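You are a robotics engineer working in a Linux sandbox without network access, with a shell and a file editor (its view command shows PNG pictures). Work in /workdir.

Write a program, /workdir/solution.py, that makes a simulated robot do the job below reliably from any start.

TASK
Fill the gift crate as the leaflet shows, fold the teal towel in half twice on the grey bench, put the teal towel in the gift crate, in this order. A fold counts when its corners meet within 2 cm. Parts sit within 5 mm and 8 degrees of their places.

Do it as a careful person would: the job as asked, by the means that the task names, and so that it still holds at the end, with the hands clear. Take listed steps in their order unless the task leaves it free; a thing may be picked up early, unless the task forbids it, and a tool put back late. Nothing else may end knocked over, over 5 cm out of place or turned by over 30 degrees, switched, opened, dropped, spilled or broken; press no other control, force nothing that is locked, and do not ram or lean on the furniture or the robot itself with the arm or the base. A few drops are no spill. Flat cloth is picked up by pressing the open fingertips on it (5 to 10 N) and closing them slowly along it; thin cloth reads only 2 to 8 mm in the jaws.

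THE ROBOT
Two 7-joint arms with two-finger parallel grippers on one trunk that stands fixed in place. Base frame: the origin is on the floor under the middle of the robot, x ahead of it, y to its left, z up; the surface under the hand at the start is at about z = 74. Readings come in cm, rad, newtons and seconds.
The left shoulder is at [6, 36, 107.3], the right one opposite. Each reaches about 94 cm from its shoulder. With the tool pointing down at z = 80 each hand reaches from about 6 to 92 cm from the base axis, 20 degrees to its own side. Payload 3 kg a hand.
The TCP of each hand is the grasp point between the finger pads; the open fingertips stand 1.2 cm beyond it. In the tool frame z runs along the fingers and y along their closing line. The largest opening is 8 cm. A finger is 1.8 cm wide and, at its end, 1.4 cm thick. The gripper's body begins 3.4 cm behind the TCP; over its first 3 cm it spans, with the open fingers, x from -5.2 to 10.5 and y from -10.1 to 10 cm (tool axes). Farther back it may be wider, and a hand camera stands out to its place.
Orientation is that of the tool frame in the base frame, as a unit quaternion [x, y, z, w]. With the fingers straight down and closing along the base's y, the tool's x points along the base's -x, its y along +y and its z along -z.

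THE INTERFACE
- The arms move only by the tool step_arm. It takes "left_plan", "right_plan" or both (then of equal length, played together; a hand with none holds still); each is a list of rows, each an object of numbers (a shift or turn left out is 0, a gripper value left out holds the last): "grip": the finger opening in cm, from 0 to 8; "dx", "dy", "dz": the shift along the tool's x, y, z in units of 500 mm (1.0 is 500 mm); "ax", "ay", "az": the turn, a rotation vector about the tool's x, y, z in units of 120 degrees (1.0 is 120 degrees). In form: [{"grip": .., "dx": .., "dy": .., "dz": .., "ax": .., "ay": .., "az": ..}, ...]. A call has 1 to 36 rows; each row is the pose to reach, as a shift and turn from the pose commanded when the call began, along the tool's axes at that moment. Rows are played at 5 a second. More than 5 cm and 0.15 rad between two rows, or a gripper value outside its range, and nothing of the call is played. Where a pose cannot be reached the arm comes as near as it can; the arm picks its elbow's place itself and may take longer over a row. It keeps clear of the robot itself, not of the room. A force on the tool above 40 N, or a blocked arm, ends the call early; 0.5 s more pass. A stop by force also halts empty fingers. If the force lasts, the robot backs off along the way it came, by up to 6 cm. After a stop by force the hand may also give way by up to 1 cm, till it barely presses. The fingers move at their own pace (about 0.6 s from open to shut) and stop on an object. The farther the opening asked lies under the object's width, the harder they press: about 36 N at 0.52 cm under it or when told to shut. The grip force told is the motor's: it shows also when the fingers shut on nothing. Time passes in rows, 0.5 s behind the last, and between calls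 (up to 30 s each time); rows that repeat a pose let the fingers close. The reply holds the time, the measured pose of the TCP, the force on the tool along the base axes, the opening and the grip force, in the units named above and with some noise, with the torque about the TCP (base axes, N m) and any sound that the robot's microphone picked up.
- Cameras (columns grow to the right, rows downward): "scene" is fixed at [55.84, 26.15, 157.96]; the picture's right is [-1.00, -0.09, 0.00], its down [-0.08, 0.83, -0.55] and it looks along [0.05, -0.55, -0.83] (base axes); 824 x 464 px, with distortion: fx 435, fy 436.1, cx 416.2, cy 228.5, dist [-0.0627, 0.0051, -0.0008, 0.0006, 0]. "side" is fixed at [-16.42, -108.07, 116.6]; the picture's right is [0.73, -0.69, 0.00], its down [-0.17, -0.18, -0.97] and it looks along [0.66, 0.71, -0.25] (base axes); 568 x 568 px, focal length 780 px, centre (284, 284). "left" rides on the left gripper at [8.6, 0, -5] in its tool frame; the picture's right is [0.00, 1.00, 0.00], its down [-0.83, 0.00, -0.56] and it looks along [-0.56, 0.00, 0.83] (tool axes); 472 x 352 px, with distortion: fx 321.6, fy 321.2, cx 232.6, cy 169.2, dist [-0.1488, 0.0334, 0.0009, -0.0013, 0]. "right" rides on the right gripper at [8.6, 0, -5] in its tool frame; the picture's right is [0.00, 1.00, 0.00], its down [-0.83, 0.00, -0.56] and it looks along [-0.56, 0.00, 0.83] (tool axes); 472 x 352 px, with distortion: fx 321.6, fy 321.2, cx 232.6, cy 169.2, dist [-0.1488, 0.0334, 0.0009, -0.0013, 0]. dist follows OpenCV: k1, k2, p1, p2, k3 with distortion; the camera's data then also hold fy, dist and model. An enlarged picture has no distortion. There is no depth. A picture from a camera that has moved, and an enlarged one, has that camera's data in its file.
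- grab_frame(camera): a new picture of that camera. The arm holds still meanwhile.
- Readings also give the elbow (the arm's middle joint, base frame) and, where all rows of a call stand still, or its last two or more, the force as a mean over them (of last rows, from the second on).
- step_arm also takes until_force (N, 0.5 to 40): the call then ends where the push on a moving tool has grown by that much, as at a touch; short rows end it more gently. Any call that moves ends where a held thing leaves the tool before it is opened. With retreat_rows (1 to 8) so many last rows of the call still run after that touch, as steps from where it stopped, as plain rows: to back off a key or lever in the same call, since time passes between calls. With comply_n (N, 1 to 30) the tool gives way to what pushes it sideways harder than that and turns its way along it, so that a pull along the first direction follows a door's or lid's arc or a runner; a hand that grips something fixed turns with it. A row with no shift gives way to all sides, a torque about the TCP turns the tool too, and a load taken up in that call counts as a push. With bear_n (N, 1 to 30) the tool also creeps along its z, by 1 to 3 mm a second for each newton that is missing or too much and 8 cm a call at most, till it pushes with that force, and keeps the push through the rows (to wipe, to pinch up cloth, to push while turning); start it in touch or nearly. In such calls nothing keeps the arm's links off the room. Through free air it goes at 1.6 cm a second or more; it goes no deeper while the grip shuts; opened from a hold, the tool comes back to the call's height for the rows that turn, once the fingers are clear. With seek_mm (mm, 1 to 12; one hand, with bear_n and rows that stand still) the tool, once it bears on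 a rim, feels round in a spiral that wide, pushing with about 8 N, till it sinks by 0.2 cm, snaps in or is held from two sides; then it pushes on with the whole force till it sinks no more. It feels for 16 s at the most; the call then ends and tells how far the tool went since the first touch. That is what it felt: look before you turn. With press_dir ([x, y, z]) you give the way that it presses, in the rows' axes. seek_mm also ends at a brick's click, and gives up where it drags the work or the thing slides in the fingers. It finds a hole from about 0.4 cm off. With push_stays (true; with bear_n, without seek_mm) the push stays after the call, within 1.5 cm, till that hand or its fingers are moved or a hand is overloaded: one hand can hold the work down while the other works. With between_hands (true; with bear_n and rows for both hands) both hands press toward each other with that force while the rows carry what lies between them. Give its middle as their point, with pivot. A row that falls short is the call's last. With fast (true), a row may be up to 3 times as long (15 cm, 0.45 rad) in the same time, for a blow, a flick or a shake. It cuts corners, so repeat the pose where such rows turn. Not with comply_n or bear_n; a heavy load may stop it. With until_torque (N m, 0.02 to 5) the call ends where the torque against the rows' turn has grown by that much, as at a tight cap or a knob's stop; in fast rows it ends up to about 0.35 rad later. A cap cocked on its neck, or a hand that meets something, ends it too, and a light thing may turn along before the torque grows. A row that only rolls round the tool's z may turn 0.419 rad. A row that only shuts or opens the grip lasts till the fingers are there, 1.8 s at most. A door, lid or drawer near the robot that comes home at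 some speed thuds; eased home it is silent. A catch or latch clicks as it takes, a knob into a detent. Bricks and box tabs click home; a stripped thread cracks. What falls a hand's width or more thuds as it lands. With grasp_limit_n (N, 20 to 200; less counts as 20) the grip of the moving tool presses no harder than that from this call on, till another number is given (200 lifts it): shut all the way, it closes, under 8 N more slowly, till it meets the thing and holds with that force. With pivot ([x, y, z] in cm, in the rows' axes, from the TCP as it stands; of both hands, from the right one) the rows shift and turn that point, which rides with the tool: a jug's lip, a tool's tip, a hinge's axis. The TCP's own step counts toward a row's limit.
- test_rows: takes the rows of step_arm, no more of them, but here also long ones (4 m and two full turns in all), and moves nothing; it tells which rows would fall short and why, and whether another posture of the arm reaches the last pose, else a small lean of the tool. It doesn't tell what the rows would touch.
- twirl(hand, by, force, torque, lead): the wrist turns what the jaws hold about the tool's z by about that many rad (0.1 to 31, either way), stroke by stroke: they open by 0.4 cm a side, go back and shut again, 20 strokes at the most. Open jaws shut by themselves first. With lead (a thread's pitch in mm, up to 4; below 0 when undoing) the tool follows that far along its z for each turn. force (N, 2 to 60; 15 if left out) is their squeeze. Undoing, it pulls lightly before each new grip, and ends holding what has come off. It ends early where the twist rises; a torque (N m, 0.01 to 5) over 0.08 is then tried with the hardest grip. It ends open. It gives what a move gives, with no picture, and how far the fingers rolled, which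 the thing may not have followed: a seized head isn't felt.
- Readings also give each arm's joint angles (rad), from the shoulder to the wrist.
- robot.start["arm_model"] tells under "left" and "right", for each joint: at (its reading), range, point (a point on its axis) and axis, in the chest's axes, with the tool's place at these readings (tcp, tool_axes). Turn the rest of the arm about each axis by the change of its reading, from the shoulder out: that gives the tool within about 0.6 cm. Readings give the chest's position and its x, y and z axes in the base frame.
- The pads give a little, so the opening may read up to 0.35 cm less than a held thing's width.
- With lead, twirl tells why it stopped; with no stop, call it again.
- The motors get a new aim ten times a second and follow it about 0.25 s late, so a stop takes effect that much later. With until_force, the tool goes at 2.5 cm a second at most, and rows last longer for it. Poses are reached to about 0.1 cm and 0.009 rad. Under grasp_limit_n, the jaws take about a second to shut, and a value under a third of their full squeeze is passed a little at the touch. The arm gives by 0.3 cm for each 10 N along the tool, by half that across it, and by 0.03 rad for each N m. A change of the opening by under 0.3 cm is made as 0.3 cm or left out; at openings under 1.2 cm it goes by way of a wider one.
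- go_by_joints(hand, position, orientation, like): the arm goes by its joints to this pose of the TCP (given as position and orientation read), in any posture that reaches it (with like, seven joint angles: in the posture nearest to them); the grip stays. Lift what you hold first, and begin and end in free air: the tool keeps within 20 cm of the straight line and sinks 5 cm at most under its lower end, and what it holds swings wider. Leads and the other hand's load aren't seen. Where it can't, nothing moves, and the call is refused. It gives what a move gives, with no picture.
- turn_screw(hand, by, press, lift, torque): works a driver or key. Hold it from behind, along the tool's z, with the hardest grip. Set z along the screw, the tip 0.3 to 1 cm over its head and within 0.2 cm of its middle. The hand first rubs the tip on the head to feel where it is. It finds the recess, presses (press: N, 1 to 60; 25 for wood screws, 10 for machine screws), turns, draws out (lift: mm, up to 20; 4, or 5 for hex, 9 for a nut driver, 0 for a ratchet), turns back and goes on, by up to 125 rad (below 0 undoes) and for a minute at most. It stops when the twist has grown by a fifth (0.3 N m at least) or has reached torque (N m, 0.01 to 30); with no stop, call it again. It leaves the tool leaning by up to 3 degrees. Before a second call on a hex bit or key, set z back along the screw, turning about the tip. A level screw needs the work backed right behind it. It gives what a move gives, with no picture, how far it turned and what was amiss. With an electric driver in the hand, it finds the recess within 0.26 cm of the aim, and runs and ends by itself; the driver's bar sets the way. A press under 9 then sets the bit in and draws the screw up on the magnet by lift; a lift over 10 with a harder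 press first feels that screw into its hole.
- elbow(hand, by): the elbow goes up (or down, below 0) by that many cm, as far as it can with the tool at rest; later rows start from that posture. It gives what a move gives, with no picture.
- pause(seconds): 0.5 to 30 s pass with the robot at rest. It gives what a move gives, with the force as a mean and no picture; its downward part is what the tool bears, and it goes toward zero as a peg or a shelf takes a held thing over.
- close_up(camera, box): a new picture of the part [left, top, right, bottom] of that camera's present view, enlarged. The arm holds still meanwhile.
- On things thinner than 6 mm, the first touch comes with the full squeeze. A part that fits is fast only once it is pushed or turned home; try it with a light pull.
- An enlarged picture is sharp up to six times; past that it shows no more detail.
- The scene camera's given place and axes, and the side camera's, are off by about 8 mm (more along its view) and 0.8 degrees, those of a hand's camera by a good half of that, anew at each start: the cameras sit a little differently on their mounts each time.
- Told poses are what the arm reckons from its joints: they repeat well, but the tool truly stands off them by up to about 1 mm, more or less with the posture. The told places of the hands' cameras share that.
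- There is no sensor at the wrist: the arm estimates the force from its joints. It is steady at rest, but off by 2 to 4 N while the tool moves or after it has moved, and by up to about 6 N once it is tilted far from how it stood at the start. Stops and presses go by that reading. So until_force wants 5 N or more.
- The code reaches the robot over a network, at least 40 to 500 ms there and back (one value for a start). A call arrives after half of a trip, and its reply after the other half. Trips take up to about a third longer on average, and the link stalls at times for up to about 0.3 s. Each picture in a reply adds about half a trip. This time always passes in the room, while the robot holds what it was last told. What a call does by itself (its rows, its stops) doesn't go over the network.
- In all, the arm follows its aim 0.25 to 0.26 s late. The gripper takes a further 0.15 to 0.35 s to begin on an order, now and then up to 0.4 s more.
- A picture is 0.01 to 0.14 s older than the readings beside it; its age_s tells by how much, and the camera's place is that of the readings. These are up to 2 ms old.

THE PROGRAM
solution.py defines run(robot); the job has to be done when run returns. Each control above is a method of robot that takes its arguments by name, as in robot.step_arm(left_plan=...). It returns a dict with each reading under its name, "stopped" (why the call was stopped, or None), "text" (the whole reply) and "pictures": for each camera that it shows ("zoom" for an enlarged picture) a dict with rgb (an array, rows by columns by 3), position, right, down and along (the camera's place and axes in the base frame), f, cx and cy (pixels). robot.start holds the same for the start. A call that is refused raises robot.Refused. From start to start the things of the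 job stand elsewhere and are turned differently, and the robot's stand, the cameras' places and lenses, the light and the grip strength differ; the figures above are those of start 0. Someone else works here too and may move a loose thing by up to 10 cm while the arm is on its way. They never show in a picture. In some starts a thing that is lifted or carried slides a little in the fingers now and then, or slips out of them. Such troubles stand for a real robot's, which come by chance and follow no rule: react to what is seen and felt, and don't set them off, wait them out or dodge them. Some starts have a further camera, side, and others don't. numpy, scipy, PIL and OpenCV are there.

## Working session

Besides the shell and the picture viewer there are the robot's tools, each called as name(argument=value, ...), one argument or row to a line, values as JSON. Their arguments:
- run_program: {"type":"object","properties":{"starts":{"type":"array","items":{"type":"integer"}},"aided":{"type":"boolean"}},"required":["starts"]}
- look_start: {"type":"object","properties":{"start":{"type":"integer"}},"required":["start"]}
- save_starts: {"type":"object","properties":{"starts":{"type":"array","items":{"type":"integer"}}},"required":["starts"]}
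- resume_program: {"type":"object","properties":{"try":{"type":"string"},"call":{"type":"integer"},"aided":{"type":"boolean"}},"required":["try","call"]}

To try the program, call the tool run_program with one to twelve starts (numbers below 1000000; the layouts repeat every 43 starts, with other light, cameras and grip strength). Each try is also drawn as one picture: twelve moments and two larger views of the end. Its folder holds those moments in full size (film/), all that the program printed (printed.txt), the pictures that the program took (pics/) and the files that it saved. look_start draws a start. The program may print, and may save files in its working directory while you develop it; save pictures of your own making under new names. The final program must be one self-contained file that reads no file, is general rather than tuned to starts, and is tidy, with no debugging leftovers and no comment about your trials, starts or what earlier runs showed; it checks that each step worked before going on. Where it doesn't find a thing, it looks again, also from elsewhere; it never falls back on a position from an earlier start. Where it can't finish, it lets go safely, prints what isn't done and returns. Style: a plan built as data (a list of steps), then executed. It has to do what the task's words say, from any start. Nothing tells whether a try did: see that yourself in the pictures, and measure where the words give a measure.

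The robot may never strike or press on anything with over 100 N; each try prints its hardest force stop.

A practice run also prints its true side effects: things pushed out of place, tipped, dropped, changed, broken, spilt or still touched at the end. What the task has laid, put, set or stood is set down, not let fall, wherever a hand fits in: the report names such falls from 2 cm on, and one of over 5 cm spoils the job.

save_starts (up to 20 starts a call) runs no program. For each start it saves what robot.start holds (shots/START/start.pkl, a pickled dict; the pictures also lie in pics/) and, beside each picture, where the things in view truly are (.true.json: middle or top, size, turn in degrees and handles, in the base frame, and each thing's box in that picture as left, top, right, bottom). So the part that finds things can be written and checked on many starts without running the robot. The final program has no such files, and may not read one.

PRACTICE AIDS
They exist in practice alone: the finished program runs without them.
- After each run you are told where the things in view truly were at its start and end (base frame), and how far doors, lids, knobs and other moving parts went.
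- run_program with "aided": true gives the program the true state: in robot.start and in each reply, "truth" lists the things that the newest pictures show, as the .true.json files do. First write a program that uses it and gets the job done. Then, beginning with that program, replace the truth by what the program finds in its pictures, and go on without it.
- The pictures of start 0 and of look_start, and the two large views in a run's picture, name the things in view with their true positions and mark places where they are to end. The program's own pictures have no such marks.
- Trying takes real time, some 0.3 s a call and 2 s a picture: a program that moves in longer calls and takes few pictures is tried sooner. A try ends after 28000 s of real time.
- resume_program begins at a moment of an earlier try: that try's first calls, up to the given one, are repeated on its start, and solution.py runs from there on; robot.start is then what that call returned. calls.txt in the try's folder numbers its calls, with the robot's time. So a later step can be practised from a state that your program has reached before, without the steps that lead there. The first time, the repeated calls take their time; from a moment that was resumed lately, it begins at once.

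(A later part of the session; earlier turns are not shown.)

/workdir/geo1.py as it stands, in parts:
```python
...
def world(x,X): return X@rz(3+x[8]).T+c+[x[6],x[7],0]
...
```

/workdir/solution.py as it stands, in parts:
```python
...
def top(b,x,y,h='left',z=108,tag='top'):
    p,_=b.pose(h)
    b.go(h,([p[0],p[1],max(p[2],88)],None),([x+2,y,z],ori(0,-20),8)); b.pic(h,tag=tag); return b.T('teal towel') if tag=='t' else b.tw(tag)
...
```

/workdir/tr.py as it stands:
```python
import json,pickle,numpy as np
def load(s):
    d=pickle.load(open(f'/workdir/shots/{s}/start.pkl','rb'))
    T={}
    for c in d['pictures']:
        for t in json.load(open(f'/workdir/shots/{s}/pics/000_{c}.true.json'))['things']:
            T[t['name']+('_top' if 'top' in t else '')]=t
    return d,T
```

View /workdir/v/a.png

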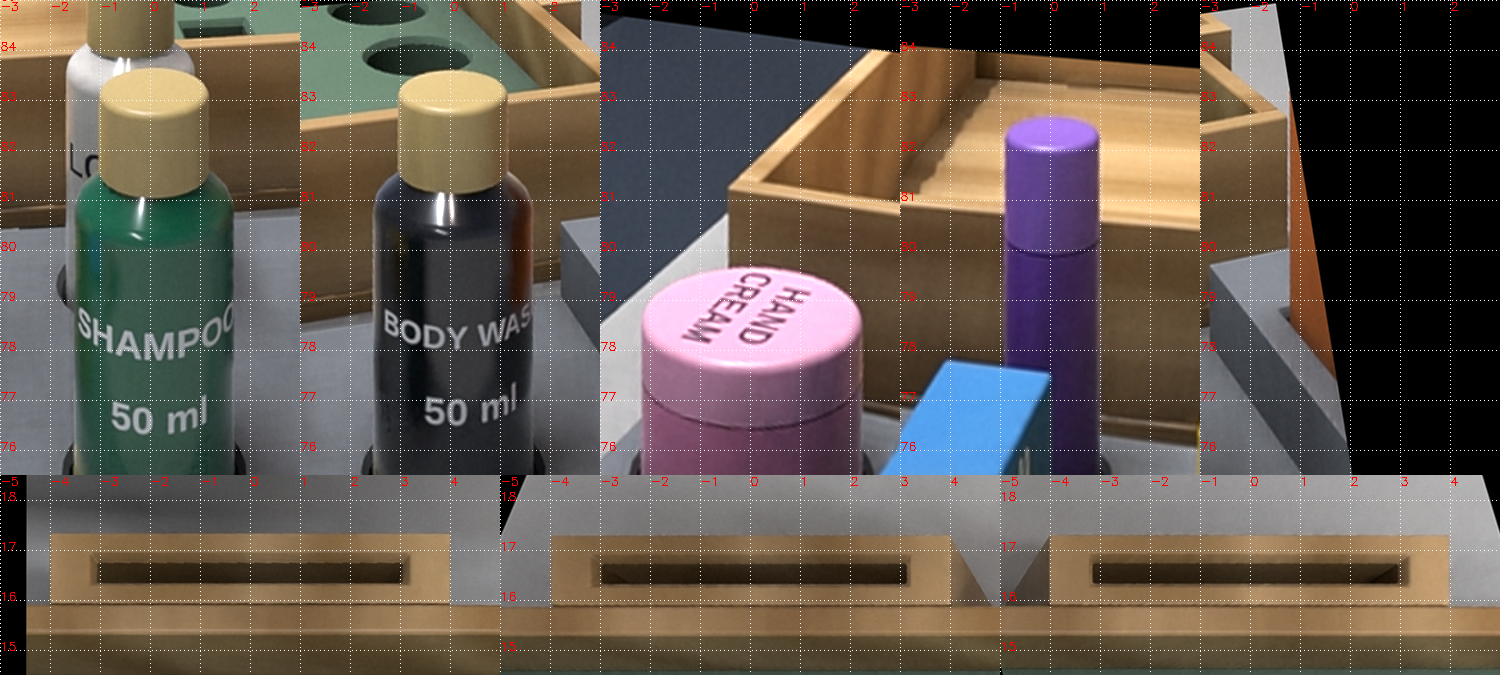

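```bash
cd /workdir
mkdir -p src; cat > src/a_core.py <<'E'
"""Fills the gift crate, folds the teal towel twice and lays it in the crate.

Lengths are in cm, angles in degrees, and poses are 4 x 4 matrices in the base frame.
"""
from collections import namedtuple
from itertools import combinations, permutations, product

import cv2
import numpy as np
from scipy.spatial.transform import Rotation

BENCH_Z = 74.0
HANDS = ("left", "right")
SHOULDER = {"left": np.array([6.0, 36.0, 107.3]), "right": np.array([6.0, -36.0, 107.3])}
UP = np.array([0.0, 0.0, 1.0])
FINGERS_DOWN = np.diag([-1.0, 1.0, -1.0])
TIP = 1.2                                   # fingertips beyond the TCP
LENS = np.array([8.6, 0.0, -5.0])           # hand camera, tool frame


class Failed(Exception):
    """A step cannot be finished."""


# ---------------------------------------------------------------- geometry

def unit(v):
    v = np.asarray(v, float)
    return v / np.maximum(np.linalg.norm(v, axis=-1, keepdims=True), 1e-9)


def length(v):
    return float(np.linalg.norm(v))


def wrap(angle, period=360.0):
    return (angle + period / 2) % period - period / 2


def bearing(v):
    return float(np.degrees(np.arctan2(v[1], v[0])))


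def heading(angle):
    return np.array([np.cos(np.radians(angle)), np.sin(np.radians(angle))])


def spin(vector):
    """Rotation matrix of a rotation vector in rad."""
    return cv2.Rodrigues(np.asarray(vector, float))[0]


def spin_vector(matrix):
    return Rotation.from_matrix(matrix).as_rotvec()


def about(axis, angle):
    return spin(np.eye(3)["xyz".index(axis)] * np.radians(angle))


def pose(position=(0, 0, 0), axes=np.eye(3)):
    out = np.eye(4)
    out[:3, :3], out[:3, 3] = axes, position
    return out


def standing(xy, z, yaw):
    return pose([xy[0], xy[1], z], about("z", yaw))


def tool_axes(yaw, pitch=0.0, roll=0.0):
    """Fingers down with the camera looking toward yaw; pitch leans the fingers that way."""
    return about("z", yaw) @ about("y", -pitch) @ about("x", roll) @ FINGERS_DOWN


def shifted(frame, shift):
    return pose(frame[:3, 3] + shift, frame[:3, :3])


def at_height(frame, z):
    return shifted(frame, UP * (z - frame[2, 3]))


def apply(frame, points):
    return np.asarray(points, float) @ frame[:3, :3].T + frame[:3, 3]


def invert(frame):
    return pose(-frame[:3, :3].T @ frame[:3, 3], frame[:3, :3].T)


def yaw_of(frame):
    return bearing(frame[:3, 0])


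def tilt_of(frame):
    return float(np.degrees(np.arccos(np.clip(frame[2, 2], -1, 1))))


# ---------------------------------------------------------------- shapes of the things

Solid = namedtuple("Solid", "round centre half colour bevel")


def box(x, y, z, colour):
    span = np.sort(np.array([x, y, z], float), axis=1)
    return Solid(False, span.mean(1), (span[:, 1] - span[:, 0]) / 2, colour, 0.0)


def cylinder(radius, z, colour, bevel=0.0, at=(0.0, 0.0)):
    return Solid(True, np.array([*at, (z[0] + z[1]) / 2]),
                 np.array([radius, radius, (z[1] - z[0]) / 2]), colour, bevel)


def carton(thick, wide, tall, colour):
    return [box((-thick / 2, thick / 2), (-wide / 2, wide / 2), (0, tall), colour)]


def bottle(colour):
    return [cylinder(1.6, (0, 5.5), colour, 0.25), cylinder(1.6, (4.0, 7.15), colour, 0.9),
            cylinder(1.1, (7.15, 8.8), "cap", 0.15)]


class Body:
    """A rigid thing made of boxes and cylinders; its origin is the middle of its underside."""

    def __init__(self, name, solids, frame=None, hollows=()):
        self.name, self.solids, self.pose, self.hollows = name, solids, frame, list(hollows)
        self.round = solids[0].round
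        self.half = solids[0].half
        self.height = max(s.centre[2] + s.half[2] for s in solids)

    def at(self, frame):
        return Body(self.name, self.solids, frame, self.hollows)

    @property
    def middle(self):
        return apply(self.pose, UP * self.height / 2)

    def distance(self, points):
        """Signed distance of the points from the surface."""
        local = apply(invert(self.pose), points)
        nearest = np.inf
        for solid in self.solids:
            p = np.abs(local - solid.centre)
            if solid.round:
                q = np.stack([np.hypot(p[..., 0], p[..., 1]), p[..., 2]], -1) - solid.half[1:]
            else:
                q = p - solid.half
            outside = np.linalg.norm(np.maximum(q, 0), axis=-1)
            nearest = np.minimum(nearest, outside + np.minimum(q.max(-1), 0))
        return nearest


# name: solids, place in the crate (x toward the card slot, y to the left), place in the holder
Part = namedtuple("Part", "solids seat stock")
PARTS = {
    "gift card": Part(carton(0.3, 6.0, 9.0, "orange"), (16.6, 0.0, 1.0), (14.8, 0.0)),
    "hand cream jar": Part([cylinder(2.2, (0, 4.4), "pink", 0.25)], (12.48, -7.4, 1.0), (-12.9, 2.7)),
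    "lotion bottle": Part(bottle("white"), (12.48, -1.7, 1.0), (3.8, 3.2)),
    "body wash bottle": Part(bottle("black"), (12.48, 3.2, 1.0), (9.5, 0.0)),
    "shampoo bottle": Part(bottle("green"), (12.48, 8.1, 1.0), (3.8, -3.2)),
    "nail brush carton": Part(carton(2.0, 5.6, 5.2, "blue"), (6.47, -7.1, 1.0), (-7.1, -2.5)),
    "scent roller": Part([cylinder(0.95, (0, 8.0), "purple", 0.15)], (6.47, -1.9, 1.0), (-7.1, 4.2)),
    "lip balm": Part([cylinder(0.95, (0, 6.6), "red", 0.15)], (6.47, 1.7, 1.0), (-12.9, -4.0)),
    "soap carton": Part(carton(2.2, 5.8, 6.2, "yellow"), (6.47, 7.0, 1.0), (-1.9, 0.0)),
}
POCKET_PLAY, POCKET_EDGE_Z = 0.08, 2.76
CRATE_FLOOR, INSERT_TOP, CRATE_TOP = 0.6, 3.0, 5.0
BAY = np.array([[-16.7, -10.5], [3.7, 10.5]])       # the towel's compartment
HOLDER_FLOOR, HOLDER_TOP = 0.4, 3.4


def make_crate():
    walls = (0, CRATE_TOP)
    solids = [box((-17.3, 15.9), (-11.1, 11.1), (0, CRATE_FLOOR), "wood"),
              box((-17.3, 15.9), (-11.1, -10.5), walls, "wood"),
              box((-17.3, 15.9), (10.5, 11.1), walls, "wood"),
              box((-17.3, -16.7), (-11.1, 11.1), walls, "wood"),
              box((15.3, 15.9), (-11.1, 11.1), walls, "wood"),
              box((15.9, 17.3), (-4.0, 4.0), walls, "wood"),
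              box((3.7, 4.27), (-10.5, 10.5), (0, 3.6), "wood"),
              box((4.27, 15.3), (-10.5, 10.5), (0, INSERT_TOP), "insert")]
    pockets = [Solid(part.solids[0].round, np.array([*part.seat[:2], POCKET_EDGE_Z]),
                     (part.solids[0].half + POCKET_PLAY) * (1, 1, 0), "pocket", 0.0)
               for name, part in PARTS.items() if name != "gift card"]
    return Body("gift crate", solids, hollows=pockets)


def make_holder():
    return Body("holder", [box((-15.85, 15.85), (-5.8, 5.8), (0, HOLDER_TOP), "holder"),
                           box((13.75, 15.85), (-5.8, 5.8), (0, 5.0), "holder")])


def make_hand(opening, frame=np.eye(4), slack=0.0):
    solids = [box((-2.2, 2.2), (-10.1, 10.1), (-5.0, -3.4), "hand"),
              box((-3.2, 3.2), (-10.1, 10.1), (-11.0, -5.0), "hand"),
              box((-5.7, -3.2), (-2.0, 2.0), (-9.2, -4.6), "hand"),
              box((7.2, 11.8), (-1.8, 1.8), (-10.0, -5.2), "hand")]
    for side, (z, thick) in product((-1, 1), (((0, TIP), 1.5), ((-1.7, 0), 2.1), ((-3.4, -1.7), 2.8))):
        solids.append(box((-0.9, 0.9), (side * opening / 2, side * (opening / 2 + thick)), z, "hand"))
    if slack:
        solids = [s._replace(half=s.half + slack) for s in solids[4:]]
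    return Body("hand", solids, frame)


def hand_skin(opening):
    """Points on the hand's surface, in the tool frame."""
    points = []
    for solid in make_hand(opening).solids:
        step = 0.45 if solid.half[0] < 1 else 0.9
        axes = [np.linspace(-h, h, int(np.ceil(2 * h / step)) + 1) for h in solid.half]
        grid = np.stack(np.meshgrid(*axes), -1).reshape(-1, 3)
        on_edges = np.isclose(np.abs(grid), solid.half).sum(1) >= 2
        points.append(grid[on_edges | np.isclose(grid[:, 2], solid.half[2])] + solid.centre)
    return np.vstack(points)


def hit_depth(solid, origin, rays):
    """How far each ray goes until it meets the solid (body frame)."""
    origin = origin - solid.centre
    with np.errstate(all="ignore"):
        a, b = (-solid.half - origin) / rays, (solid.half - origin) / rays
        near, far = np.minimum(a, b), np.maximum(a, b)
        if solid.round:
            square, along = (rays[:, :2] ** 2).sum(1), rays[:, :2] @ origin[:2]
            root = np.sqrt(along ** 2 - square * (origin[:2] @ origin[:2] - solid.half[0] ** 2))
            near[:, :2], far[:, :2] = ((-along - root) / square)[:, None], ((root - along) / square)[:, None]
        enter, leave = near.max(1), far.min(1)
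        return np.where((enter < leave) & (enter > 0), enter, np.inf)


def cast(bodies, origin, rays):
    """Depth, colour name and body number (-1: the bench) of what each ray meets first."""
    depth = np.where(rays[:, 2] < -1e-6, (BENCH_Z - origin[2]) / np.minimum(rays[:, 2], -1e-6), 1e3)
    colour, owner = np.full(len(rays), "bench", "U8"), np.full(len(rays), -1)
    for number, body in enumerate(bodies):
        start, local = apply(invert(body.pose), origin), rays @ body.pose[:3, :3]
        for solid in body.solids:
            hit = hit_depth(solid, start, local)
            nearer = hit < depth
            depth[nearer], colour[nearer], owner[nearer] = hit[nearer], solid.colour, number
    return depth, colour, owner


E
cat > src/c_arms.py <<'E'
# ---------------------------------------------------------------- the arms

ROW_SHIFT, ROW_TURN, MOST_ROWS = 4.0, 0.13, 36
WRIST_RANGE = 145.0
SAFE_Z = BENCH_Z + 17.0                     # an empty hand clears everything from here up


def azimuth(hand, position):
    return bearing(np.asarray(position)[:2] - SHOULDER[hand][:2])


def lean_and_yaw(hand, frame):
    """The tool's lean as a rotation vector, and its yaw on the side that the wrist can turn to."""
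    axis = np.cross(-UP, frame[:3, 2])
    lean = unit(axis) * np.arctan2(length(axis), -frame[2, 2])
    middle = azimuth(hand, frame[:3, 3])
    return lean, middle + wrap(yaw_of(spin(-lean) @ frame[:3, :3] @ FINGERS_DOWN) - middle)


def spare_reach(hand, frame):
    """How much farther the arm could stretch at this pose; below 0 it cannot get there."""
    fingers = frame[:3, 2]
    flange = frame[:3, 3] - 20.7 * fingers - SHOULDER[hand]
    along = flange @ fingers
    if abs(lean_and_yaw(hand, frame)[1] - azimuth(hand, frame[:3, 3])) > WRIST_RANGE:
        return -10.0
    return 71.9 - float(np.hypot(along, length(flange - along * fingers) - 8.8))


def viewpoint(hand, target, distance, turn=0.0, pitches=(-20, -10, 0, 10, 20, 30)):
    """A tool pose from which the hand's camera sees the target, as steeply as the reach allows."""
    for pitch in pitches:
        axes = tool_axes(azimuth(hand, target) + turn, pitch)
        frame = pose(target - axes @ (unit([-0.48, 0, 0.88]) * distance + LENS), axes)
        if spare_reach(hand, frame) > 2.5:
            break
    return at_height(frame, max(frame[2, 3], SAFE_Z + 3))


class Arms:
    """Moves the hands along lists of (pose, opening) and keeps the newest readings."""

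    def __init__(self, robot):
        self.robot, self.readings = robot, dict(robot.start)

    def call(self, control, **arguments):
        reply = getattr(self.robot, control)(**arguments)
        self.readings.update(reply)
        return reply

    def pose(self, hand):
        axes = Rotation.from_quat(self.readings[hand + "_orientation"]).as_matrix()
        return pose(self.readings[hand + "_position"], axes)

    def width(self, hand):
        return self.readings[hand + "_width"]

    def force(self, hand):
        return np.array(self.readings[hand + "_wrist_force"])

    @staticmethod
    def rows(start, path):
        rows = []
        for frame, opening in path:
            step = invert(start) @ frame
            numbers = np.r_[step[:3, 3] / 50, spin_vector(step[:3, :3]) / np.radians(120)]
            row = dict(zip(("dx", "dy", "dz", "ax", "ay", "az"), numbers.tolist()))
            if opening is not None:
                row["grip"] = float(np.clip(opening, 0, 8))
            rows.append(row)
        return rows

    def paths(self, goals, opening=None, shift=ROW_SHIFT, turn=ROW_TURN):
        """Cuts the hands' equally long lists of goals into short rows that run in step."""
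        paths = {hand: [] for hand in goals}
        for leg in range(len(next(iter(goals.values())))):
            ends, count = {}, 1
            for hand, frames in goals.items():
                pair = frames[leg - 1] if leg else self.pose(hand), frames[leg]
                a, b = ends[hand] = [np.hstack([f[:3, 3], *lean_and_yaw(hand, f)]) for f in pair]
                swing = np.hypot(length(b[3:6] - a[3:6]), np.radians(b[6] - a[6]))
                count = max(count, int(np.ceil(max(length(b[:3] - a[:3]) / shift, swing / turn))))
            for hand, (a, b) in ends.items():
                for x in np.linspace(a, b, count + 1)[1:]:
                    paths[hand].append((pose(x[:3], spin(x[3:6]) @ tool_axes(x[6])), opening))
        return paths

    def play(self, paths, starts=None, **options):
        """Returns None if all rows were played, else why not."""
        starts = starts or {hand: self.pose(hand) for hand in paths}
        for first in range(0, len(next(iter(paths.values()))), MOST_ROWS):
            part = {hand: path[first:first + MOST_ROWS] for hand, path in paths.items()}
            plans = {hand + "_plan": self.rows(starts[hand], path) for hand, path in part.items()}
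            reply = self.call("step_arm", **plans, **options)
            if reply["stopped"] or "out of reach" in reply["text"]:
                return reply["stopped"] or "out of reach"
            starts = {hand: path[-1][0] for hand, path in part.items()}
        return None

    def move(self, hand, *frames, opening=None, shift=ROW_SHIFT, **options):
        return self.play(self.paths({hand: frames}, opening, shift), **options)

    def can_reach(self, goals):
        paths = self.paths(goals, shift=40.0, turn=1.2)
        reply = self.robot.test_rows(**{hand + "_plan": self.rows(self.pose(hand), path)
                                        for hand, path in paths.items()})
        return not any("fall short" in key for key in reply)

    def route(self, hand, goal, z=SAFE_Z, start=None):
        """Up, across and down."""
        start = self.pose(hand) if start is None else start
        rise = [at_height(start, z)] if start[2, 3] < z - 0.5 else []
        over = [at_height(goal, z)] if goal[2, 3] < z - 0.5 else []
        return rise + over + [goal]

    def travel(self, hand, goal, opening=None, z=SAFE_Z):
        """Takes the hand to a pose in free air; returns whether it got there."""
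        if self.pose(hand)[2, 3] < z - 3:
            self.move(hand, at_height(self.pose(hand), z))
        if self.move(hand, *self.route(hand, goal, z), opening=opening) == "out of reach":
            try:
                self.call("go_by_joints", hand=hand, position=goal[:3, 3].tolist(),
                          orientation=Rotation.from_matrix(goal[:3, :3]).as_quat().tolist())
            except self.robot.Refused:
                return False
        return length(self.pose(hand)[:3, 3] - goal[:3, 3]) < 1.0

    def grip(self, hand, opening):
        self.play({hand: [(self.pose(hand), opening)]})

    def park(self, hand):
        goal = pose(SHOULDER[hand] * (1, 1.35, 1) + (32, 0, 0), tool_axes(0))
        if length(self.pose(hand)[:3, 3] - goal[:3, 3]) > 3:
            self.travel(hand, goal, 8)


def other(hand):
    return HANDS[1 - HANDS.index(hand)]


E
python - <<'E'
import pickle
d=pickle.load(open('/workdir/shots/3/start.pkl','rb'))
print([k for k in d]); print({k:v for k,v in d['pictures']['right'].items() if k!='rgb'})
import numpy as np
for s in range(43):
    d=pickle.load(open(f'/workdir/shots/{s}/start.pkl','rb')); p=d['pictures']
    if s%4==0: print(s,np.round(d['left_position']),np.round(d['right_position']),p['right']['f'],p['right']['rgb'].shape,p['right']['dist'][:2],p['scene']['rgb'].shape,np.round(p['scene']['position']),'side' in p)
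E
```

```text
['stopped', 'text', 'time', 'left_position', 'left_orientation', 'left_wrist_force', 'left_moment', 'left_width', 'left_finger_force', 'left_joint angles', 'left_elbow', 'right_position', 'right_orientation', 'right_wrist_force', 'right_moment', 'right_width', 'right_finger_force', 'right_joint angles', 'right_elbow', 'chest position', 'chest axes', 'pictures', 'arm_model']
{'position': array([ 37.38, -43.37, 111.55]), 'right': array([-8.e-04,  1.e+00,  0.e+00]), 'down': array([8.274e-01, 7.000e-04, 5.615e-01]), 'along': array([ 5.615e-01,  4.000e-04, -8.274e-01]), 'f': 321.6, 'cx': 232.6, 'cy': 169.2, 'fy': 321.2, 'dist': array([-0.1488,  0.0334,  0.0009, -0.0013,  0.    ]), 'model': 'radial', 'age_s': 0.04}
0 [ 48.  -0. 106.] [ 43. -45. 104.] 321.6 (352, 472, 3) [-0.1488  0.0334] (464, 824, 3) [ 56.  26. 158.] True
4 [ 63.  14. 100.] [ 48. -33. 105.] 321.6 (352, 472, 3) [-0.1488  0.0334] (464, 824, 3) [ 81. -58. 156.] True
8 [ 67.  19. 106.] [ 52. -44. 106.] 321.6 (352, 472, 3) [-0.1488  0.0334] (464, 824, 3) [ 71. -91. 144.] True
12 [ 66.  15. 102.] [ 31. -69. 101.] 321.6 (352, 472, 3) [-0.1488  0.0334] (464, 824, 3) [  20. -105.  194.] True
16 [ 41.   4. 108.] [ 45. -35. 105.] 321.6 (352, 472, 3) [-0.1488  0.0334] (464, 824, 3) [-14. -96. 157.] True
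20 [ 63.  13. 103.] [ 33. -68. 108.] 321.6 (352, 472, 3) [-0.1488  0.0334] (464, 824, 3) [ 30. -93. 161.] True
24 [ 48.   4. 104.] [ 52. -42. 108.] 321.6 (352, 472, 3) [-0.1488  0.0334] (464, 824, 3) [  10. -100.  162.] True
28 [ 41.   7. 108.] [ 30. -71. 101.] 321.6 (352, 472, 3) [-0.1488  0.0334] (464, 824, 3) [ 55. -99. 162.] True
32 [ 48.  28. 102.] [ 65. -17. 100.] 321.6 (352, 472, 3) [-0.1488  0.0334] (464, 824, 3) [ 39. -66. 199.] True
36 [ 48.   4. 102.] [ 47. -47. 105.] 321.6 (352, 472, 3) [-0.1488  0.0334] (464, 824, 3) [ 23. -86. 144.] True
40 [65. 21. 99.] [ 53. -32. 106.] 321.6 (352, 472, 3) [-0.1488  0.0334] (464, 824, 3) [ 14.  49. 177.] True
```

```bash
cd /workdir; python - <<'E'
import pickle,numpy as np
from scipy.spatial.transform import Rotation as R
S=set()
for s in list(range(44))+[66,76,86,109,119,129]:
    d=pickle.load(open(f'/workdir/shots/{s}/start.pkl','rb'))
    for h in ('left','right'):
        p=d['pictures'][h]; M=R.from_quat(d[h+'_orientation']).as_matrix()
        S.add((tuple(np.round((p['position']-d[h+'_position'])@M,0)+0),tuple(np.round(p['along']@M,1)+0),p['f'],p['rgb'].shape))
print(S)
E
cat > src/b_sight.py <<'E'
# ---------------------------------------------------------------- pictures

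class View:
    """One picture with its camera; the mount's error is shared by all pictures of that camera."""

    def __init__(self, picture, mount, tool=None, opening=None):
        self.picture, self.mount = picture, mount
        self.tool_axes = np.eye(3) if tool is None else tool[:3, :3]
        self.fingers = [] if tool is None else [make_hand(opening, tool, slack=0.25)]
        self.rgb = cv2.GaussianBlur(picture["rgb"].astype(np.float32), (0, 0), 0.7)
        self.size = np.array(self.rgb.shape[1::-1])
        self.focal = np.array([picture["f"], picture.get("fy", picture["f"])])
        self.centre = np.array([picture["cx"], picture["cy"]])
        self.dist = np.array(picture.get("dist", np.zeros(5)), float)

    @property
    def position(self):
        return self.picture["position"] + self.tool_axes @ self.mount[:3]

    @property
    def axes(self):
        told = np.column_stack([self.picture[key] for key in ("right", "down", "along")])
        return spin(self.tool_axes @ self.mount[3:]) @ told

    def project(self, points):
        local = (np.asarray(points, float) - self.position) @ self.axes
        x, y = np.moveaxis(local[..., :2] / np.maximum(local[..., 2:], 1e-3), -1, 0)
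        k1, k2, p1, p2, k3 = self.dist
        r = np.minimum(x * x + y * y, 2.0)
        radial = 1 + r * (k1 + r * (k2 + r * k3))
        bent = np.stack([x * radial + 2 * p1 * x * y + p2 * (r + 2 * x * x),
                         y * radial + 2 * p2 * x * y + p1 * (r + 2 * y * y)], -1)
        return bent * self.focal + self.centre

    def rays(self, pixels):
        flat = ((np.asarray(pixels, float) - self.centre) / self.focal).reshape(-1, 1, 2)
        straight = cv2.undistortPoints(flat, np.eye(3), self.dist)[:, 0]
        return unit(np.column_stack([straight, np.ones(len(straight))]) @ self.axes.T)

    def on_level(self, pixels, z):
        rays = self.rays(pixels)
        return self.position + rays * ((z - self.position[2]) / np.minimum(rays[:, 2:], -1e-3))

    def holds(self, pixels, border=2.0):
        return ((pixels > border) & (pixels < self.size - 1 - border)).all(-1)


E
cat > src/d_pack.py <<'E'
# ---------------------------------------------------------------- filling the crate

Grasp = namedtuple("Grasp", "hand hold opening width pick_yaw seat_yaw cost")
LOOK_HEIGHT = 8.0                           # above the grasp, where the part is in mid picture
WANTED_CLEARANCE = 0.7


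def holds_for(part):
    """Ways to hold an upright part: (tool pose in its frame, width, cost)."""
    top = part.solids[-1]
    sides = [(0, top.half[1], 0.0)]
    if not part.round:
        thin = top.half[0] < 0.5
        sides = [(0, top.half[1], 0.0 if thin else 0.25), (180, top.half[1], 0.0 if thin else 0.25)]
        sides += [(yaw, top.half[0], 1.0 if thin else 0.0) for yaw in (-90, 90)]
    depths = [d for d in (2.4, 1.9, 1.5, 1.2) if d < 2 * top.half[2]]
    for (yaw, half, cost), depth, pitch in product(sides, depths, range(-40, 41, 8)):
        lowest = TIP * np.cos(np.radians(pitch)) + 0.5 * abs(np.sin(np.radians(pitch)))
        hold = pose(UP * (part.height - depth + lowest), tool_axes(yaw, pitch))
        yield hold, 2 * half, cost + abs(pitch) / 60 + 0.25 * (2.4 - depth)


def clearance(points, bodies):
    """Least distance from the bodies and the bench, for each set of points."""
    nearest = points[..., 2].min(-1) - BENCH_Z
    for body in bodies:
        nearest = np.minimum(nearest, body.distance(points).min(-1))
    return nearest


def best_yaw(hand, hold, skin, spot, yaws, bodies, rise):
    """The cheapest way to have the held part at spot: (cost, its yaw), or None."""
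    options = []
    for yaw, cost in yaws:
        tool = standing(spot, spot[2], yaw) @ hold
        spare = min(spare_reach(hand, tool), spare_reach(hand, shifted(tool, UP * rise)))
        if spare > 0.6:
            twist = abs(lean_and_yaw(hand, tool)[1] - azimuth(hand, spot))
            options.append((cost + max(0, 2.0 - spare) / 3 + (twist / 150) ** 2, yaw, tool))
    if not options:
        return None
    near = [b for b in bodies if b.distance(spot + UP * 5) < 16]
    gaps = clearance(np.array([apply(tool, skin) for _, _, tool in options]), near)
    ranked = [(cost + 4 * max(0, WANTED_CLEARANCE - gap), yaw)
              for (cost, yaw, _), gap in zip(options, gaps) if gap > 0.1]
    return min(ranked, default=None)


def rank_grasps(world, part, seat):
    """Grasps that clear the neighbours both where the part stands and where it goes, best first."""
    bodies, grasps = world.obstacles(part), []
    if part.round:
        pick_yaws = seat_yaws = [(yaw, 0.0) for yaw in range(-180, 180, 15)]
    else:
        pick_yaws, seat_yaws = [(yaw_of(part.pose), 0.0)], [(yaw_of(seat), 0.0), (yaw_of(seat) + 180, 1.2)]
    for hold, width, cost in sorted(holds_for(part), key=lambda option: option[2]):
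        if sum(grasp.cost < cost for grasp in grasps) >= 3:
            break
        opening = min(8.0, width + 1.2)
        for hand in HANDS:
            pick = best_yaw(hand, hold, hand_skin(opening), part.pose[:3, 3], pick_yaws, bodies, 11.0)
            put = pick and best_yaw(hand, hold, hand_skin(width + 0.7), seat[:3, 3], seat_yaws, bodies, 10.0)
            if put:
                total = cost + pick[0] + put[0] + (hand != world.packer) * 1.5
                grasps.append(Grasp(hand, hold, opening, width, pick[1], put[1], total))
    return sorted(grasps, key=lambda grasp: grasp.cost)


E
cat > dev/aid1.py <<'E'
import pickle,time
NAMES={'gift card':'gift card','hand cream jar':'hand cream jar','lotion bottle':'small lotion bottle','body wash bottle':'small body wash bottle','shampoo bottle':'small shampoo bottle','nail brush carton':'nail brush carton','scent roller':'scent roller','lip balm':'lip balm','soap carton':'guest soap carton','gift crate':'gift crate','holder':'toiletries holder'}
class W:
    def __init__(s,robot):
        s.arms=Arms(robot); s.log=[]; s.T={}; s.parts={n:Body(n,p.solids) for n,p in PARTS.items()}; s.crate=make_crate(); s.holder=make_holder(); s.take(robot.start)
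    def take(s,r):
        for t in r.get('truth') or []:
            if 'top' not in t: s.T[t['name']]=t
        for b in [*s.parts.values(),s.crate,s.holder]:
            t=s.T.get(NAMES[b.name])
            if t: b.pose=standing(t['centre'],t['foot_top_z'][0],t['yaw']+90)
    def look(s,c,tag,box=None):
        r=s.arms.call('grab_frame',camera=c) if box is None else s.arms.call('close_up',camera=c,box=box); s.take(r)
        s.log.append(dict(cam=c,tag=tag,pic=list(r['pictures'].values())[0],truth=r.get('truth'),T=dict(s.T),tool=s.arms.pose(c) if c in HANDS else None,w=s.arms.width(c) if c in HANDS else None,t=r['time']))
    def obstacles(s,part):
        h=s.holder.pose; back=max(16,apply(invert(h),apply(s.crate.pose,[[17.3,0,0],[-17.3,0,0]]))[:,0].max())+2.5
        wall=Body('leaflet',[box((0,5),(-40,50),(0,33),'bench')],h@pose([back,0,0],about('y',36)))
        return [b for b in [*s.parts.values(),s.crate,s.holder,wall] if b is not part]
def run(robot):
    w=W(robot); A=w.arms
    try: go(w,A,robot)
    finally: pickle.dump(w.log,open('log.pkl','wb'))
def go(w,A,robot):
    for h in HANDS: A.park(h)
    w.look('scene','scene'); c=w.crate.pose[:3,3]+UP*3
    hc=apply(w.crate.pose,[0,-22*np.sign(np.cos(np.radians(yaw_of(w.crate.pose)-bearing(c)))),4])
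    h=w.packer=min(HANDS,key=lambda h:length((c+hc)/2-SHOULDER[h]))
    for t in (-65,0,65): A.travel(h,viewpoint(h,c,38,t),8); w.look(h,'cal')
    for t in (35,-35): A.travel(h,viewpoint(h,hc,42,t),8); w.look(h,'survey')
    for n,part in w.parts.items():
        for attempt in range(3):
            seat=w.crate.pose@pose(PARTS[n].seat); t0=time.process_time(); G=rank_grasps(w,part,seat)
            if not G: print(n,'no grasp'); break
            g=G[0]; h=g.hand; p0=part.pose[:3,3].copy()
            pick=standing(p0,p0[2],g.pick_yaw)@g.hold
            if not A.travel(h,shifted(pick,UP*LOOK_HEIGHT),g.opening): print('travel failed')
            w.look(h,'hover '+n)
            if length(part.pose[:3,3]-p0)>0.5: print(n,'moved',part.pose[:3,3]-p0,A.readings['time']); continue
            pick=standing(part.pose[:3,3],part.pose[2,3],g.pick_yaw)@g.hold
            r=A.move(h,shifted(pick,UP*3.5)); r=r or A.move(h,pick,shift=1,until_force=10); r and print(n,'down',r[:60])
            A.grip(h,0); wd=A.width(h); w.look(h,'held '+n)
            if abs(wd-g.width)>0.5: print(n,'missed',wd); A.grip(h,g.opening); A.move(h,shifted(pick,UP*8)); w.look(h,'missed'); continue
            z=BENCH_Z+11.2+g.hold[2,3]
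            put=standing(seat[:3,3],seat[2,3],g.seat_yaw)@g.hold; rim=4.0 if n=='gift card' else 2.0
            r=A.move(h,shifted(pick,UP*4),shift=1.5) or A.move(h,*A.route(h,shifted(put,UP*(rim+2.5)),z),shift=3)
            w.look(h,'over '+n)
            if r: print(n,'carry',r[:200],A.width(h),A.readings['time'],w.T[NAMES[n]]); A.call('pause',seconds=2); A.move(h,at_height(A.pose(h),100),opening=8); w.look(h,'lost'); w.look('scene','lost'); print(w.T[NAMES[n]]); break
            off=apply(invert(A.pose(h)),w.T[NAMES[n]]['centre'])-apply(invert(g.hold),UP*part.height/2); tl=w.T[NAMES[n]]['tilt']
            seat=w.crate.pose@pose(PARTS[n].seat); put=standing(seat[:3,3],seat[2,3],g.seat_yaw)@g.hold
            A.move(h,shifted(put,UP*(rim+.6))); r=A.move(h,shifted(put,-UP*.8),shift=.5,until_force=8); dz=A.pose(h)[2,3]-put[2,3]
            if dz>0.5:
                rr=A.call('step_arm',**{h+'_plan':[{}]*3},bear_n=10,seek_mm=4,press_dir=(-UP@A.pose(h)[:3,:3]).tolist()); print('  seek',rr['text'][-300:] if not rr['stopped'] else rr['stopped'],round(A.pose(h)[2,3]-put[2,3],2))
            A.grip(h,g.width+.7); A.move(h,shifted(A.pose(h),UP*3),shifted(put,UP*9),shift=2); w.look(h,'after '+n)
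            print(n[:6],'y%d/%d p%d d%.1f c%.1f w%.2f'%(lean_and_yaw(h,pick)[1],lean_and_yaw(h,put)[1],np.degrees(length(lean_and_yaw(h,pick)[0])),part.height-g.hold[2,3]+1.2,g.cost,wd),'off',off.round(1),tl,'dz%.2f'%dz,(part.pose[:3,3]-apply(w.crate.pose,PARTS[n].seat)).round(1),'t%d'%A.readings['time'])
            break
    A.park(h); h=other(h); c=w.crate.pose[:3,3]+UP*3
    for t in (-50,50): A.travel(h,viewpoint(h,c,40,t),8); w.look(h,'cal2')
    t=w.T['teal towel']; A.travel(h,viewpoint(h,np.array(t['centre']),42),8); w.look(h,'towel'); A.park(h); w.look('scene','end')
E
cat > build.sh <<'E'
#!/bin/bash
cd /workdir; cat src/*.py "$@" > solution.py; python -m pyflakes solution.py 2>/dev/null | head; python -c "import solution"
E
chmod +x build.sh; ./build.sh dev/aid1.py; python - <<'E'
import time
from solution import *
from tr import load
for s in (3,17,23,33):
    d,T=load(s); 
    class R: start=dict(d,truth=list(T.values()))
    w=W(R); w.packer='left' if s==33 else 'right'
    if w.holder.pose is None: w.holder.pose=w.parts['soap carton'].pose@pose([1.9,0,-.4])
    for n,p in w.parts.items():
        t=time.time(); seat=w.crate.pose@pose(PARTS[n].seat); G=rank_grasps(w,p,seat)
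        g=G[0] if G else None
        print(s,n,'%.1fs'%(time.time()-t),len(G),g and (g.hand,round(g.cost,2),g.pick_yaw,g.seat_yaw,g.width,round(np.degrees(np.arcsin(np.hypot(*g.hold[:2,2])))),round(p.height-g.hold[2,3]+1.2,1))); p.pose=seat
E
```

```text
{((np.float64(8.0), np.float64(0.0), np.float64(-5.0)), (np.float64(-0.6), np.float64(0.0), np.float64(0.8)), 321.6, (352, 472, 3)), ((np.float64(9.0), np.float64(0.0), np.float64(-5.0)), (np.float64(-0.6), np.float64(0.0), np.float64(0.8)), 321.6, (352, 472, 3))}
3 gift card 0.0s 4 ('right', 0.0, 0.0, 3.0000000000000004, np.float64(6.0), 0, np.float64(2.4))
3 hand cream jar 2.1s 0 None
3 lotion bottle 0.3s 4 ('right', 0.23, 0, 15, np.float64(2.2), 0, np.float64(1.5))
3 body wash bottle 0.3s 4 ('right', 0.27, -15, 45, np.float64(2.2), 0, np.float64(1.5))
3 shampoo bottle 0.3s 4 ('right', 0.26, -15, 45, np.float64(2.2), 0, np.float64(1.5))
3 nail brush carton 0.8s 30 ('right', np.float64(2.13), 0.0, 3.0000000000000004, np.float64(2.0), 0, np.float64(1.2))
3 scent roller 0.4s 5 ('right', 0.12, 0, 60, np.float64(1.9), 0, np.float64(2.4))
3 lip balm 1.1s 13 ('right', 0.33, -15, 60, np.float64(1.9), 0, np.float64(1.5))
3 soap carton 1.2s 38 ('right', np.float64(1.11), 0.0, 3.0000000000000004, np.float64(2.2), 0, np.float64(1.2))
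17 gift card 0.5s 5 ('right', np.float64(1.13), 0.0, 3.0000000000000004, np.float64(6.0), 24, np.float64(1.4))
17 hand cream jar 1.8s 0 None
17 lotion bottle 0.6s 6 ('right', 0.49, 0, 15, np.float64(2.2), 16, np.float64(1.4))
17 body wash bottle 0.5s 8 ('right', 0.67, 0, 45, np.float64(2.2), 24, np.float64(1.4))
17 shampoo bottle 0.7s 8 ('right', 0.66, 0, 45, np.float64(2.2), 24, np.float64(1.4))
17 nail brush carton 0.7s 16 ('right', np.float64(1.07), -70.0, 3.0000000000000004, np.float64(2.0), 0, np.float64(1.2))
17 scent roller 0.4s 5 ('right', 0.1, 0, 60, np.float64(1.9), 0, np.float64(2.4))
17 lip balm 0.9s 13 ('right', 0.32, -15, 60, np.float64(1.9), 0, np.float64(1.5))
17 soap carton 1.1s 18 ('right', np.float64(1.12), 0.0, 3.0000000000000004, np.float64(2.2), 0, np.float64(1.2))
23 gift card 0.6s 63 ('right', 1.23, 0.0, 3.9999999999999716, np.float64(6.0), 0, np.float64(2.4))
23 hand cream jar 2.8s 0 None
23 lotion bottle 0.3s 4 ('right', 0.23, 0, 30, np.float64(2.2), 0, np.float64(1.5))
23 body wash bottle 0.3s 4 ('right', 0.25, 0, 45, np.float64(2.2), 0, np.float64(1.5))
23 shampoo bottle 0.3s 4 ('right', 0.27, -15, 45, np.float64(2.2), 0, np.float64(1.5))
23 nail brush carton 0.8s 29 ('right', np.float64(1.97), 0.0, -176.00000000000003, np.float64(2.0), 0, np.float64(1.2))
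23 scent roller 0.6s 7 ('right', 0.11, 0, 75, np.float64(1.9), 0, np.float64(2.4))
23 lip balm 1.1s 10 ('right', 0.3, -15, 60, np.float64(1.9), 0, np.float64(1.5))
23 soap carton 1.4s 37 ('right', np.float64(1.03), 0.0, -176.00000000000003, np.float64(2.2), 0, np.float64(1.2))
33 gift card 0.6s 30 ('left', 1.85, 45.0, 44.0, np.float64(0.3), 32, np.float64(1.8))
33 hand cream jar 2.6s 0 None
33 lotion bottle 0.3s 4 ('left', 0.23, -15, 0, np.float64(2.2), 0, np.float64(1.5))
33 body wash bottle 0.4s 8 ('left', 0.5, -15, 0, np.float64(2.2), 16, np.float64(1.4))
33 shampoo bottle 0.3s 6 ('left', 0.4, -15, 0, np.float64(2.2), 8, np.float64(1.4))
33 nail brush carton 0.7s 9 ('left', np.float64(1.48), 45.0, 44.0, np.float64(2.0), 0, np.float64(1.2))
33 scent roller 0.3s 4 ('left', 0.01, -15, -15, np.float64(1.9), 0, np.float64(2.4))
33 lip balm 1.1s 13 ('left', 0.26, -30, -15, np.float64(1.9), 0, np.float64(1.5))
33 soap carton 1.0s 13 ('left', np.float64(0.57), 45.0, 44.0, np.float64(2.2), 0, np.float64(1.2))
```

```bash
cd /workdir; python - <<'E'
import re
s=open('src/d_pack.py').read()
s=s.replace('"hand hold opening width pick_yaw seat_yaw cost"','"hand hold opening width pick_yaw seat_yaw drop cost"')
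s=s.replace('(yaw_of(seat) + 180, 1.2)','(yaw_of(seat) + 180, 2.5)')
s=s.replace('''            put = pick and best_yaw(hand, hold, hand_skin(width + 0.7), seat[:3, 3], seat_yaws, bodies, 10.0)
            if put:
                total = cost + pick[0] + put[0] + (hand != world.packer) * 1.5
                grasps.append(Grasp(hand, hold, opening, width, pick[1], put[1], total))
''','''            for drop in DROPS if pick else ():
                put = best_yaw(hand, hold, hand_skin(width + 0.7), seat[:3, 3] + UP * drop, seat_yaws, bodies, 9.0)
                if put:
                    total = cost + pick[0] + put[0] + 1.5 * drop + 1.5 * (hand != world.packer)
                    grasps.append(Grasp(hand, hold, opening, width, pick[1], put[1], drop, total))
                    if put[0] < 0.7:
                        break
''')
s=s.replace('WANTED_CLEARANCE = 0.7\n','WANTED_CLEARANCE = 0.6\nDROPS = (0.0, 0.4, 0.8, 1.15)               # where the fingers do not fit, the pocket guides the last bit\n')
open('src/d_pack.py','w').write(s)
s=open('dev/aid1.py').read()
s=s.replace("r=A.move(h,shifted(put,-UP*.8),shift=.5,until_force=8); dz=A.pose(h)[2,3]-put[2,3]","r=A.move(h,shifted(put,UP*(g.drop or -.8)),shift=.5,until_force=8); dz=A.pose(h)[2,3]-put[2,3]-g.drop")
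s=s.replace("'dz%.2f'%dz","'dr%.1f dz%.2f'%(g.drop,dz)")
open('dev/aid1.py','w').write(s)
E
./build.sh dev/aid1.py
```

```text
(no output)
```

run_program(
  starts=[3,17],
  aided=true,
)

```text
start 3: the program crashed; ended at 5 s after 3 calls; force stops 1, the hardest at 40 N; side effects: none; picture: runs/023_start3/film.png
truly, at the start (base frame, cm): gift crate middle [60.0, -24.7, 76.5], turned -87.0 degrees; small shampoo bottle middle [62.9, -47.7, 78.8], turned -90.0 degrees; small body wash bottle middle [68.6, -44.5, 78.8], turned -90.0 degrees; small lotion bottle middle [62.9, -41.3, 78.8], turned -90.0 degrees; hand cream jar middle [46.2, -41.8, 76.6], turned -90.0 degrees; guest soap carton middle [57.2, -44.5, 77.5], turned -90.0 degrees; lip balm middle [51.3, -52.9, 77.3], turned 103.0 degrees; scent roller middle [52.0, -40.3, 78.4], turned -90.0 degrees; nail brush carton middle [52.0, -47.0, 77.0], turned -90.0 degrees; gift card middle [73.9, -44.5, 78.9], turned -90.0 degrees; teal towel middle [53.1, 9.6, 76.1], its own corners [[46.1, 5.9, 75.2], [50.8, 12.8, 74.2], [46.1, 13.9, 74.3], [65.5, 2.2, 74.3]], 24% lying open; grey bench top [78.5, -38.5, 74.0], turned -90.0 degrees; gift crate top [53.5, -25.0, 74.6], turned -87.0 degrees; toiletries holder middle [59.1, -44.5, 75.7], turned -90.0 degrees
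truly, at the end (base frame, cm): gift crate middle [60.0, -24.7, 76.5], turned -87.0 degrees; small shampoo bottle middle [62.9, -47.7, 78.8], turned -90.0 degrees; small body wash bottle middle [68.6, -44.5, 78.8], turned -90.0 degrees; small lotion bottle middle [62.9, -41.3, 78.8], turned -90.0 degrees; hand cream jar middle [46.2, -41.8, 76.6], turned -90.0 degrees; guest soap carton middle [57.2, -44.5, 77.5], turned -90.0 degrees; lip balm middle [51.3, -52.9, 77.3], turned 103.0 degrees; scent roller middle [52.0, -40.3, 78.4], turned -90.0 degrees; nail brush carton middle [52.0, -47.0, 77.0], turned -90.0 degrees; gift card middle [73.9, -44.5, 78.9], turned -90.0 degrees; teal towel middle [53.1, 9.6, 76.1], its own corners [[46.1, 5.9, 75.2], [50.8, 12.8, 74.2], [46.1, 13.9, 74.3], [65.5, 2.2, 74.3]], 24% lying open; grey bench top [78.5, -38.5, 74.0], turned -90.0 degrees; gift crate top [53.5, -25.0, 74.6], turned -87.0 degrees; toiletries holder middle [59.1, -44.5, 75.7], turned -90.0 degrees
Traceback (most recent call last):
  File "solution.py", line 525, in run
    try: go(w,A,robot)
         ~~^^^^^^^^^^^
  File "solution.py", line 529, in go
    w.look('scene','scene'); c=w.crate.pose[:3,3]+UP*3
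    ~~~~~~^^^^^^^^^^^^^^^^^
  File "solution.py", line 518, in look
    s.log.append(dict(cam=c,tag=tag,pic=list(r['pictures'].values())[0],truth=r.get('truth'),T=dict(s.T),tool=s.arms.pose(c) if c in HANDS else None,w=s.arms.width(c) if c in HANDS else None,t=r['time']))
                                                                                                                                                                                                 ~^^^^^^^^
KeyError: 'time'

start 17: the program crashed; ended at 5 s after 3 calls; force stops 0; side effects: none; picture: runs/023_start17/film.png
truly, at the start (base frame, cm): gift crate middle [74.8, -19.1, 76.5], turned -87.0 degrees; small shampoo bottle middle [77.9, -42.7, 78.8], turned -90.0 degrees; small body wash bottle middle [83.6, -39.5, 78.8], turned -90.0 degrees; small lotion bottle middle [77.9, -36.3, 78.8], turned -90.0 degrees; hand cream jar middle [61.2, -36.8, 76.6], turned -90.0 degrees; guest soap carton middle [72.2, -39.5, 77.5], turned -90.0 degrees; lip balm middle [65.3, -47.8, 77.3], turned 84.0 degrees; scent roller middle [67.0, -35.3, 78.4], turned -90.0 degrees; nail brush carton middle [60.0, -48.1, 76.6], turned -160.0 degrees; gift card middle [88.9, -39.5, 78.9], turned -90.0 degrees; teal towel middle [75.3, 7.7, 76.2], its own corners [[68.3, 5.7, 76.4], [74.4, 11.9, 74.2], [67.7, 9.9, 74.3], [85.5, -2.9, 74.3]], 24% lying open; gift crate top [68.4, -19.5, 74.6], turned -87.0 degrees; toiletries holder middle [74.1, -39.5, 75.7], turned -90.0 degrees
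truly, at the end (base frame, cm): gift crate middle [74.8, -19.1, 76.5], turned -87.0 degrees; small shampoo bottle middle [77.9, -42.7, 78.8], turned -90.0 degrees; small body wash bottle middle [83.6, -39.5, 78.8], turned -90.0 degrees; small lotion bottle middle [77.9, -36.3, 78.8], turned -90.0 degrees; hand cream jar middle [61.2, -36.8, 76.6], turned -90.0 degrees; guest soap carton middle [72.2, -39.5, 77.5], turned -90.0 degrees; lip balm middle [65.3, -47.8, 77.3], turned 84.0 degrees; scent roller middle [67.0, -35.3, 78.4], turned -90.0 degrees; nail brush carton middle [60.0, -48.1, 76.6], turned -160.0 degrees; gift card middle [88.9, -39.5, 78.9], turned -90.0 degrees; teal towel middle [75.3, 7.7, 76.2], its own corners [[68.3, 5.7, 76.4], [74.4, 11.9, 74.2], [67.7, 9.9, 74.3], [85.5, -2.9, 74.3]], 24% lying open; gift crate top [68.4, -19.5, 74.6], turned -87.0 degrees
Traceback (most recent call last):
  File "solution.py", line 525, in run
    try: go(w,A,robot)
         ~~^^^^^^^^^^^
  File "solution.py", line 529, in go
    w.look('scene','scene'); c=w.crate.pose[:3,3]+UP*3
    ~~~~~~^^^^^^^^^^^^^^^^^
  File "solution.py", line 518, in look
    s.log.append(dict(cam=c,tag=tag,pic=list(r['pictures'].values())[0],truth=r.get('truth'),T=dict(s.T),tool=s.arms.pose(c) if c in HANDS else None,w=s.arms.width(c) if c in HANDS else None,t=r['time']))
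                                                                                                                                                                                                 ~^^^^^^^^
KeyError: 'time'
```

```bash
cd /workdir; cat runs/023_start3/calls.txt | cut -c1-400; ls runs/023_start3 runs/023_start3/film; python - <<'E'
import cv2
i=cv2.imread('/workdir/runs/023_start3/film.png'); print(i.shape); s=1500/i.shape[1]; cv2.imwrite('/workdir/v/a.png',cv2.resize(i,None,fx=s,fy=s,interpolation=cv2.INTER_AREA))
from tr import load
d,T=load(3); print({k:v for k,v in d.items() if k.startswith(('left','right'))})
E
```

```text
1 2.9 s step_arm
2 4.2 s step_arm
3 4.5 s grab_frame
runs/023_start3:
calls.txt
film
film.png
log.pkl
pics
printed.txt
solution.py

runs/023_start3/film:
00_0s.png
01_0s.png
02_0s.png
03_4s.png
04_4s.png
05_4s.png
06_4s.png
07_4s.png
08_4s.png
09_5s.png
10_5s.png
11_5s.png
(1000, 1280, 3)
{'left_position': [47.85, 8.03, 106.0], 'left_orientation': [-0.001, 1.0, 0.0, 0.0], 'left_wrist_force': [0.0, 0.0, 0.0], 'left_moment': [0.0, 0.0, 0.0], 'left_width': 7.99, 'left_finger_force': 0.0, 'left_joint angles': [0.475, -0.119, 0.112, 2.236, 0.016, 1.023, 0.579], 'left_elbow': [9.5, 33.19, 139.61], 'right_position': [45.93, -43.43, 106.52], 'right_orientation': [0.0, 1.0, 0.0, 0.0], 'right_wrist_force': [0.0, 0.0, 0.0], 'right_moment': [0.0, 0.0, 0.0], 'right_width': 7.99, 'right_finger_force': 0.1, 'right_joint angles': [-0.183, -0.426, -0.002, 2.525, 0.0, 1.042, -0.185], 'right_elbow': [0.6, -35.0, 139.5]}
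```

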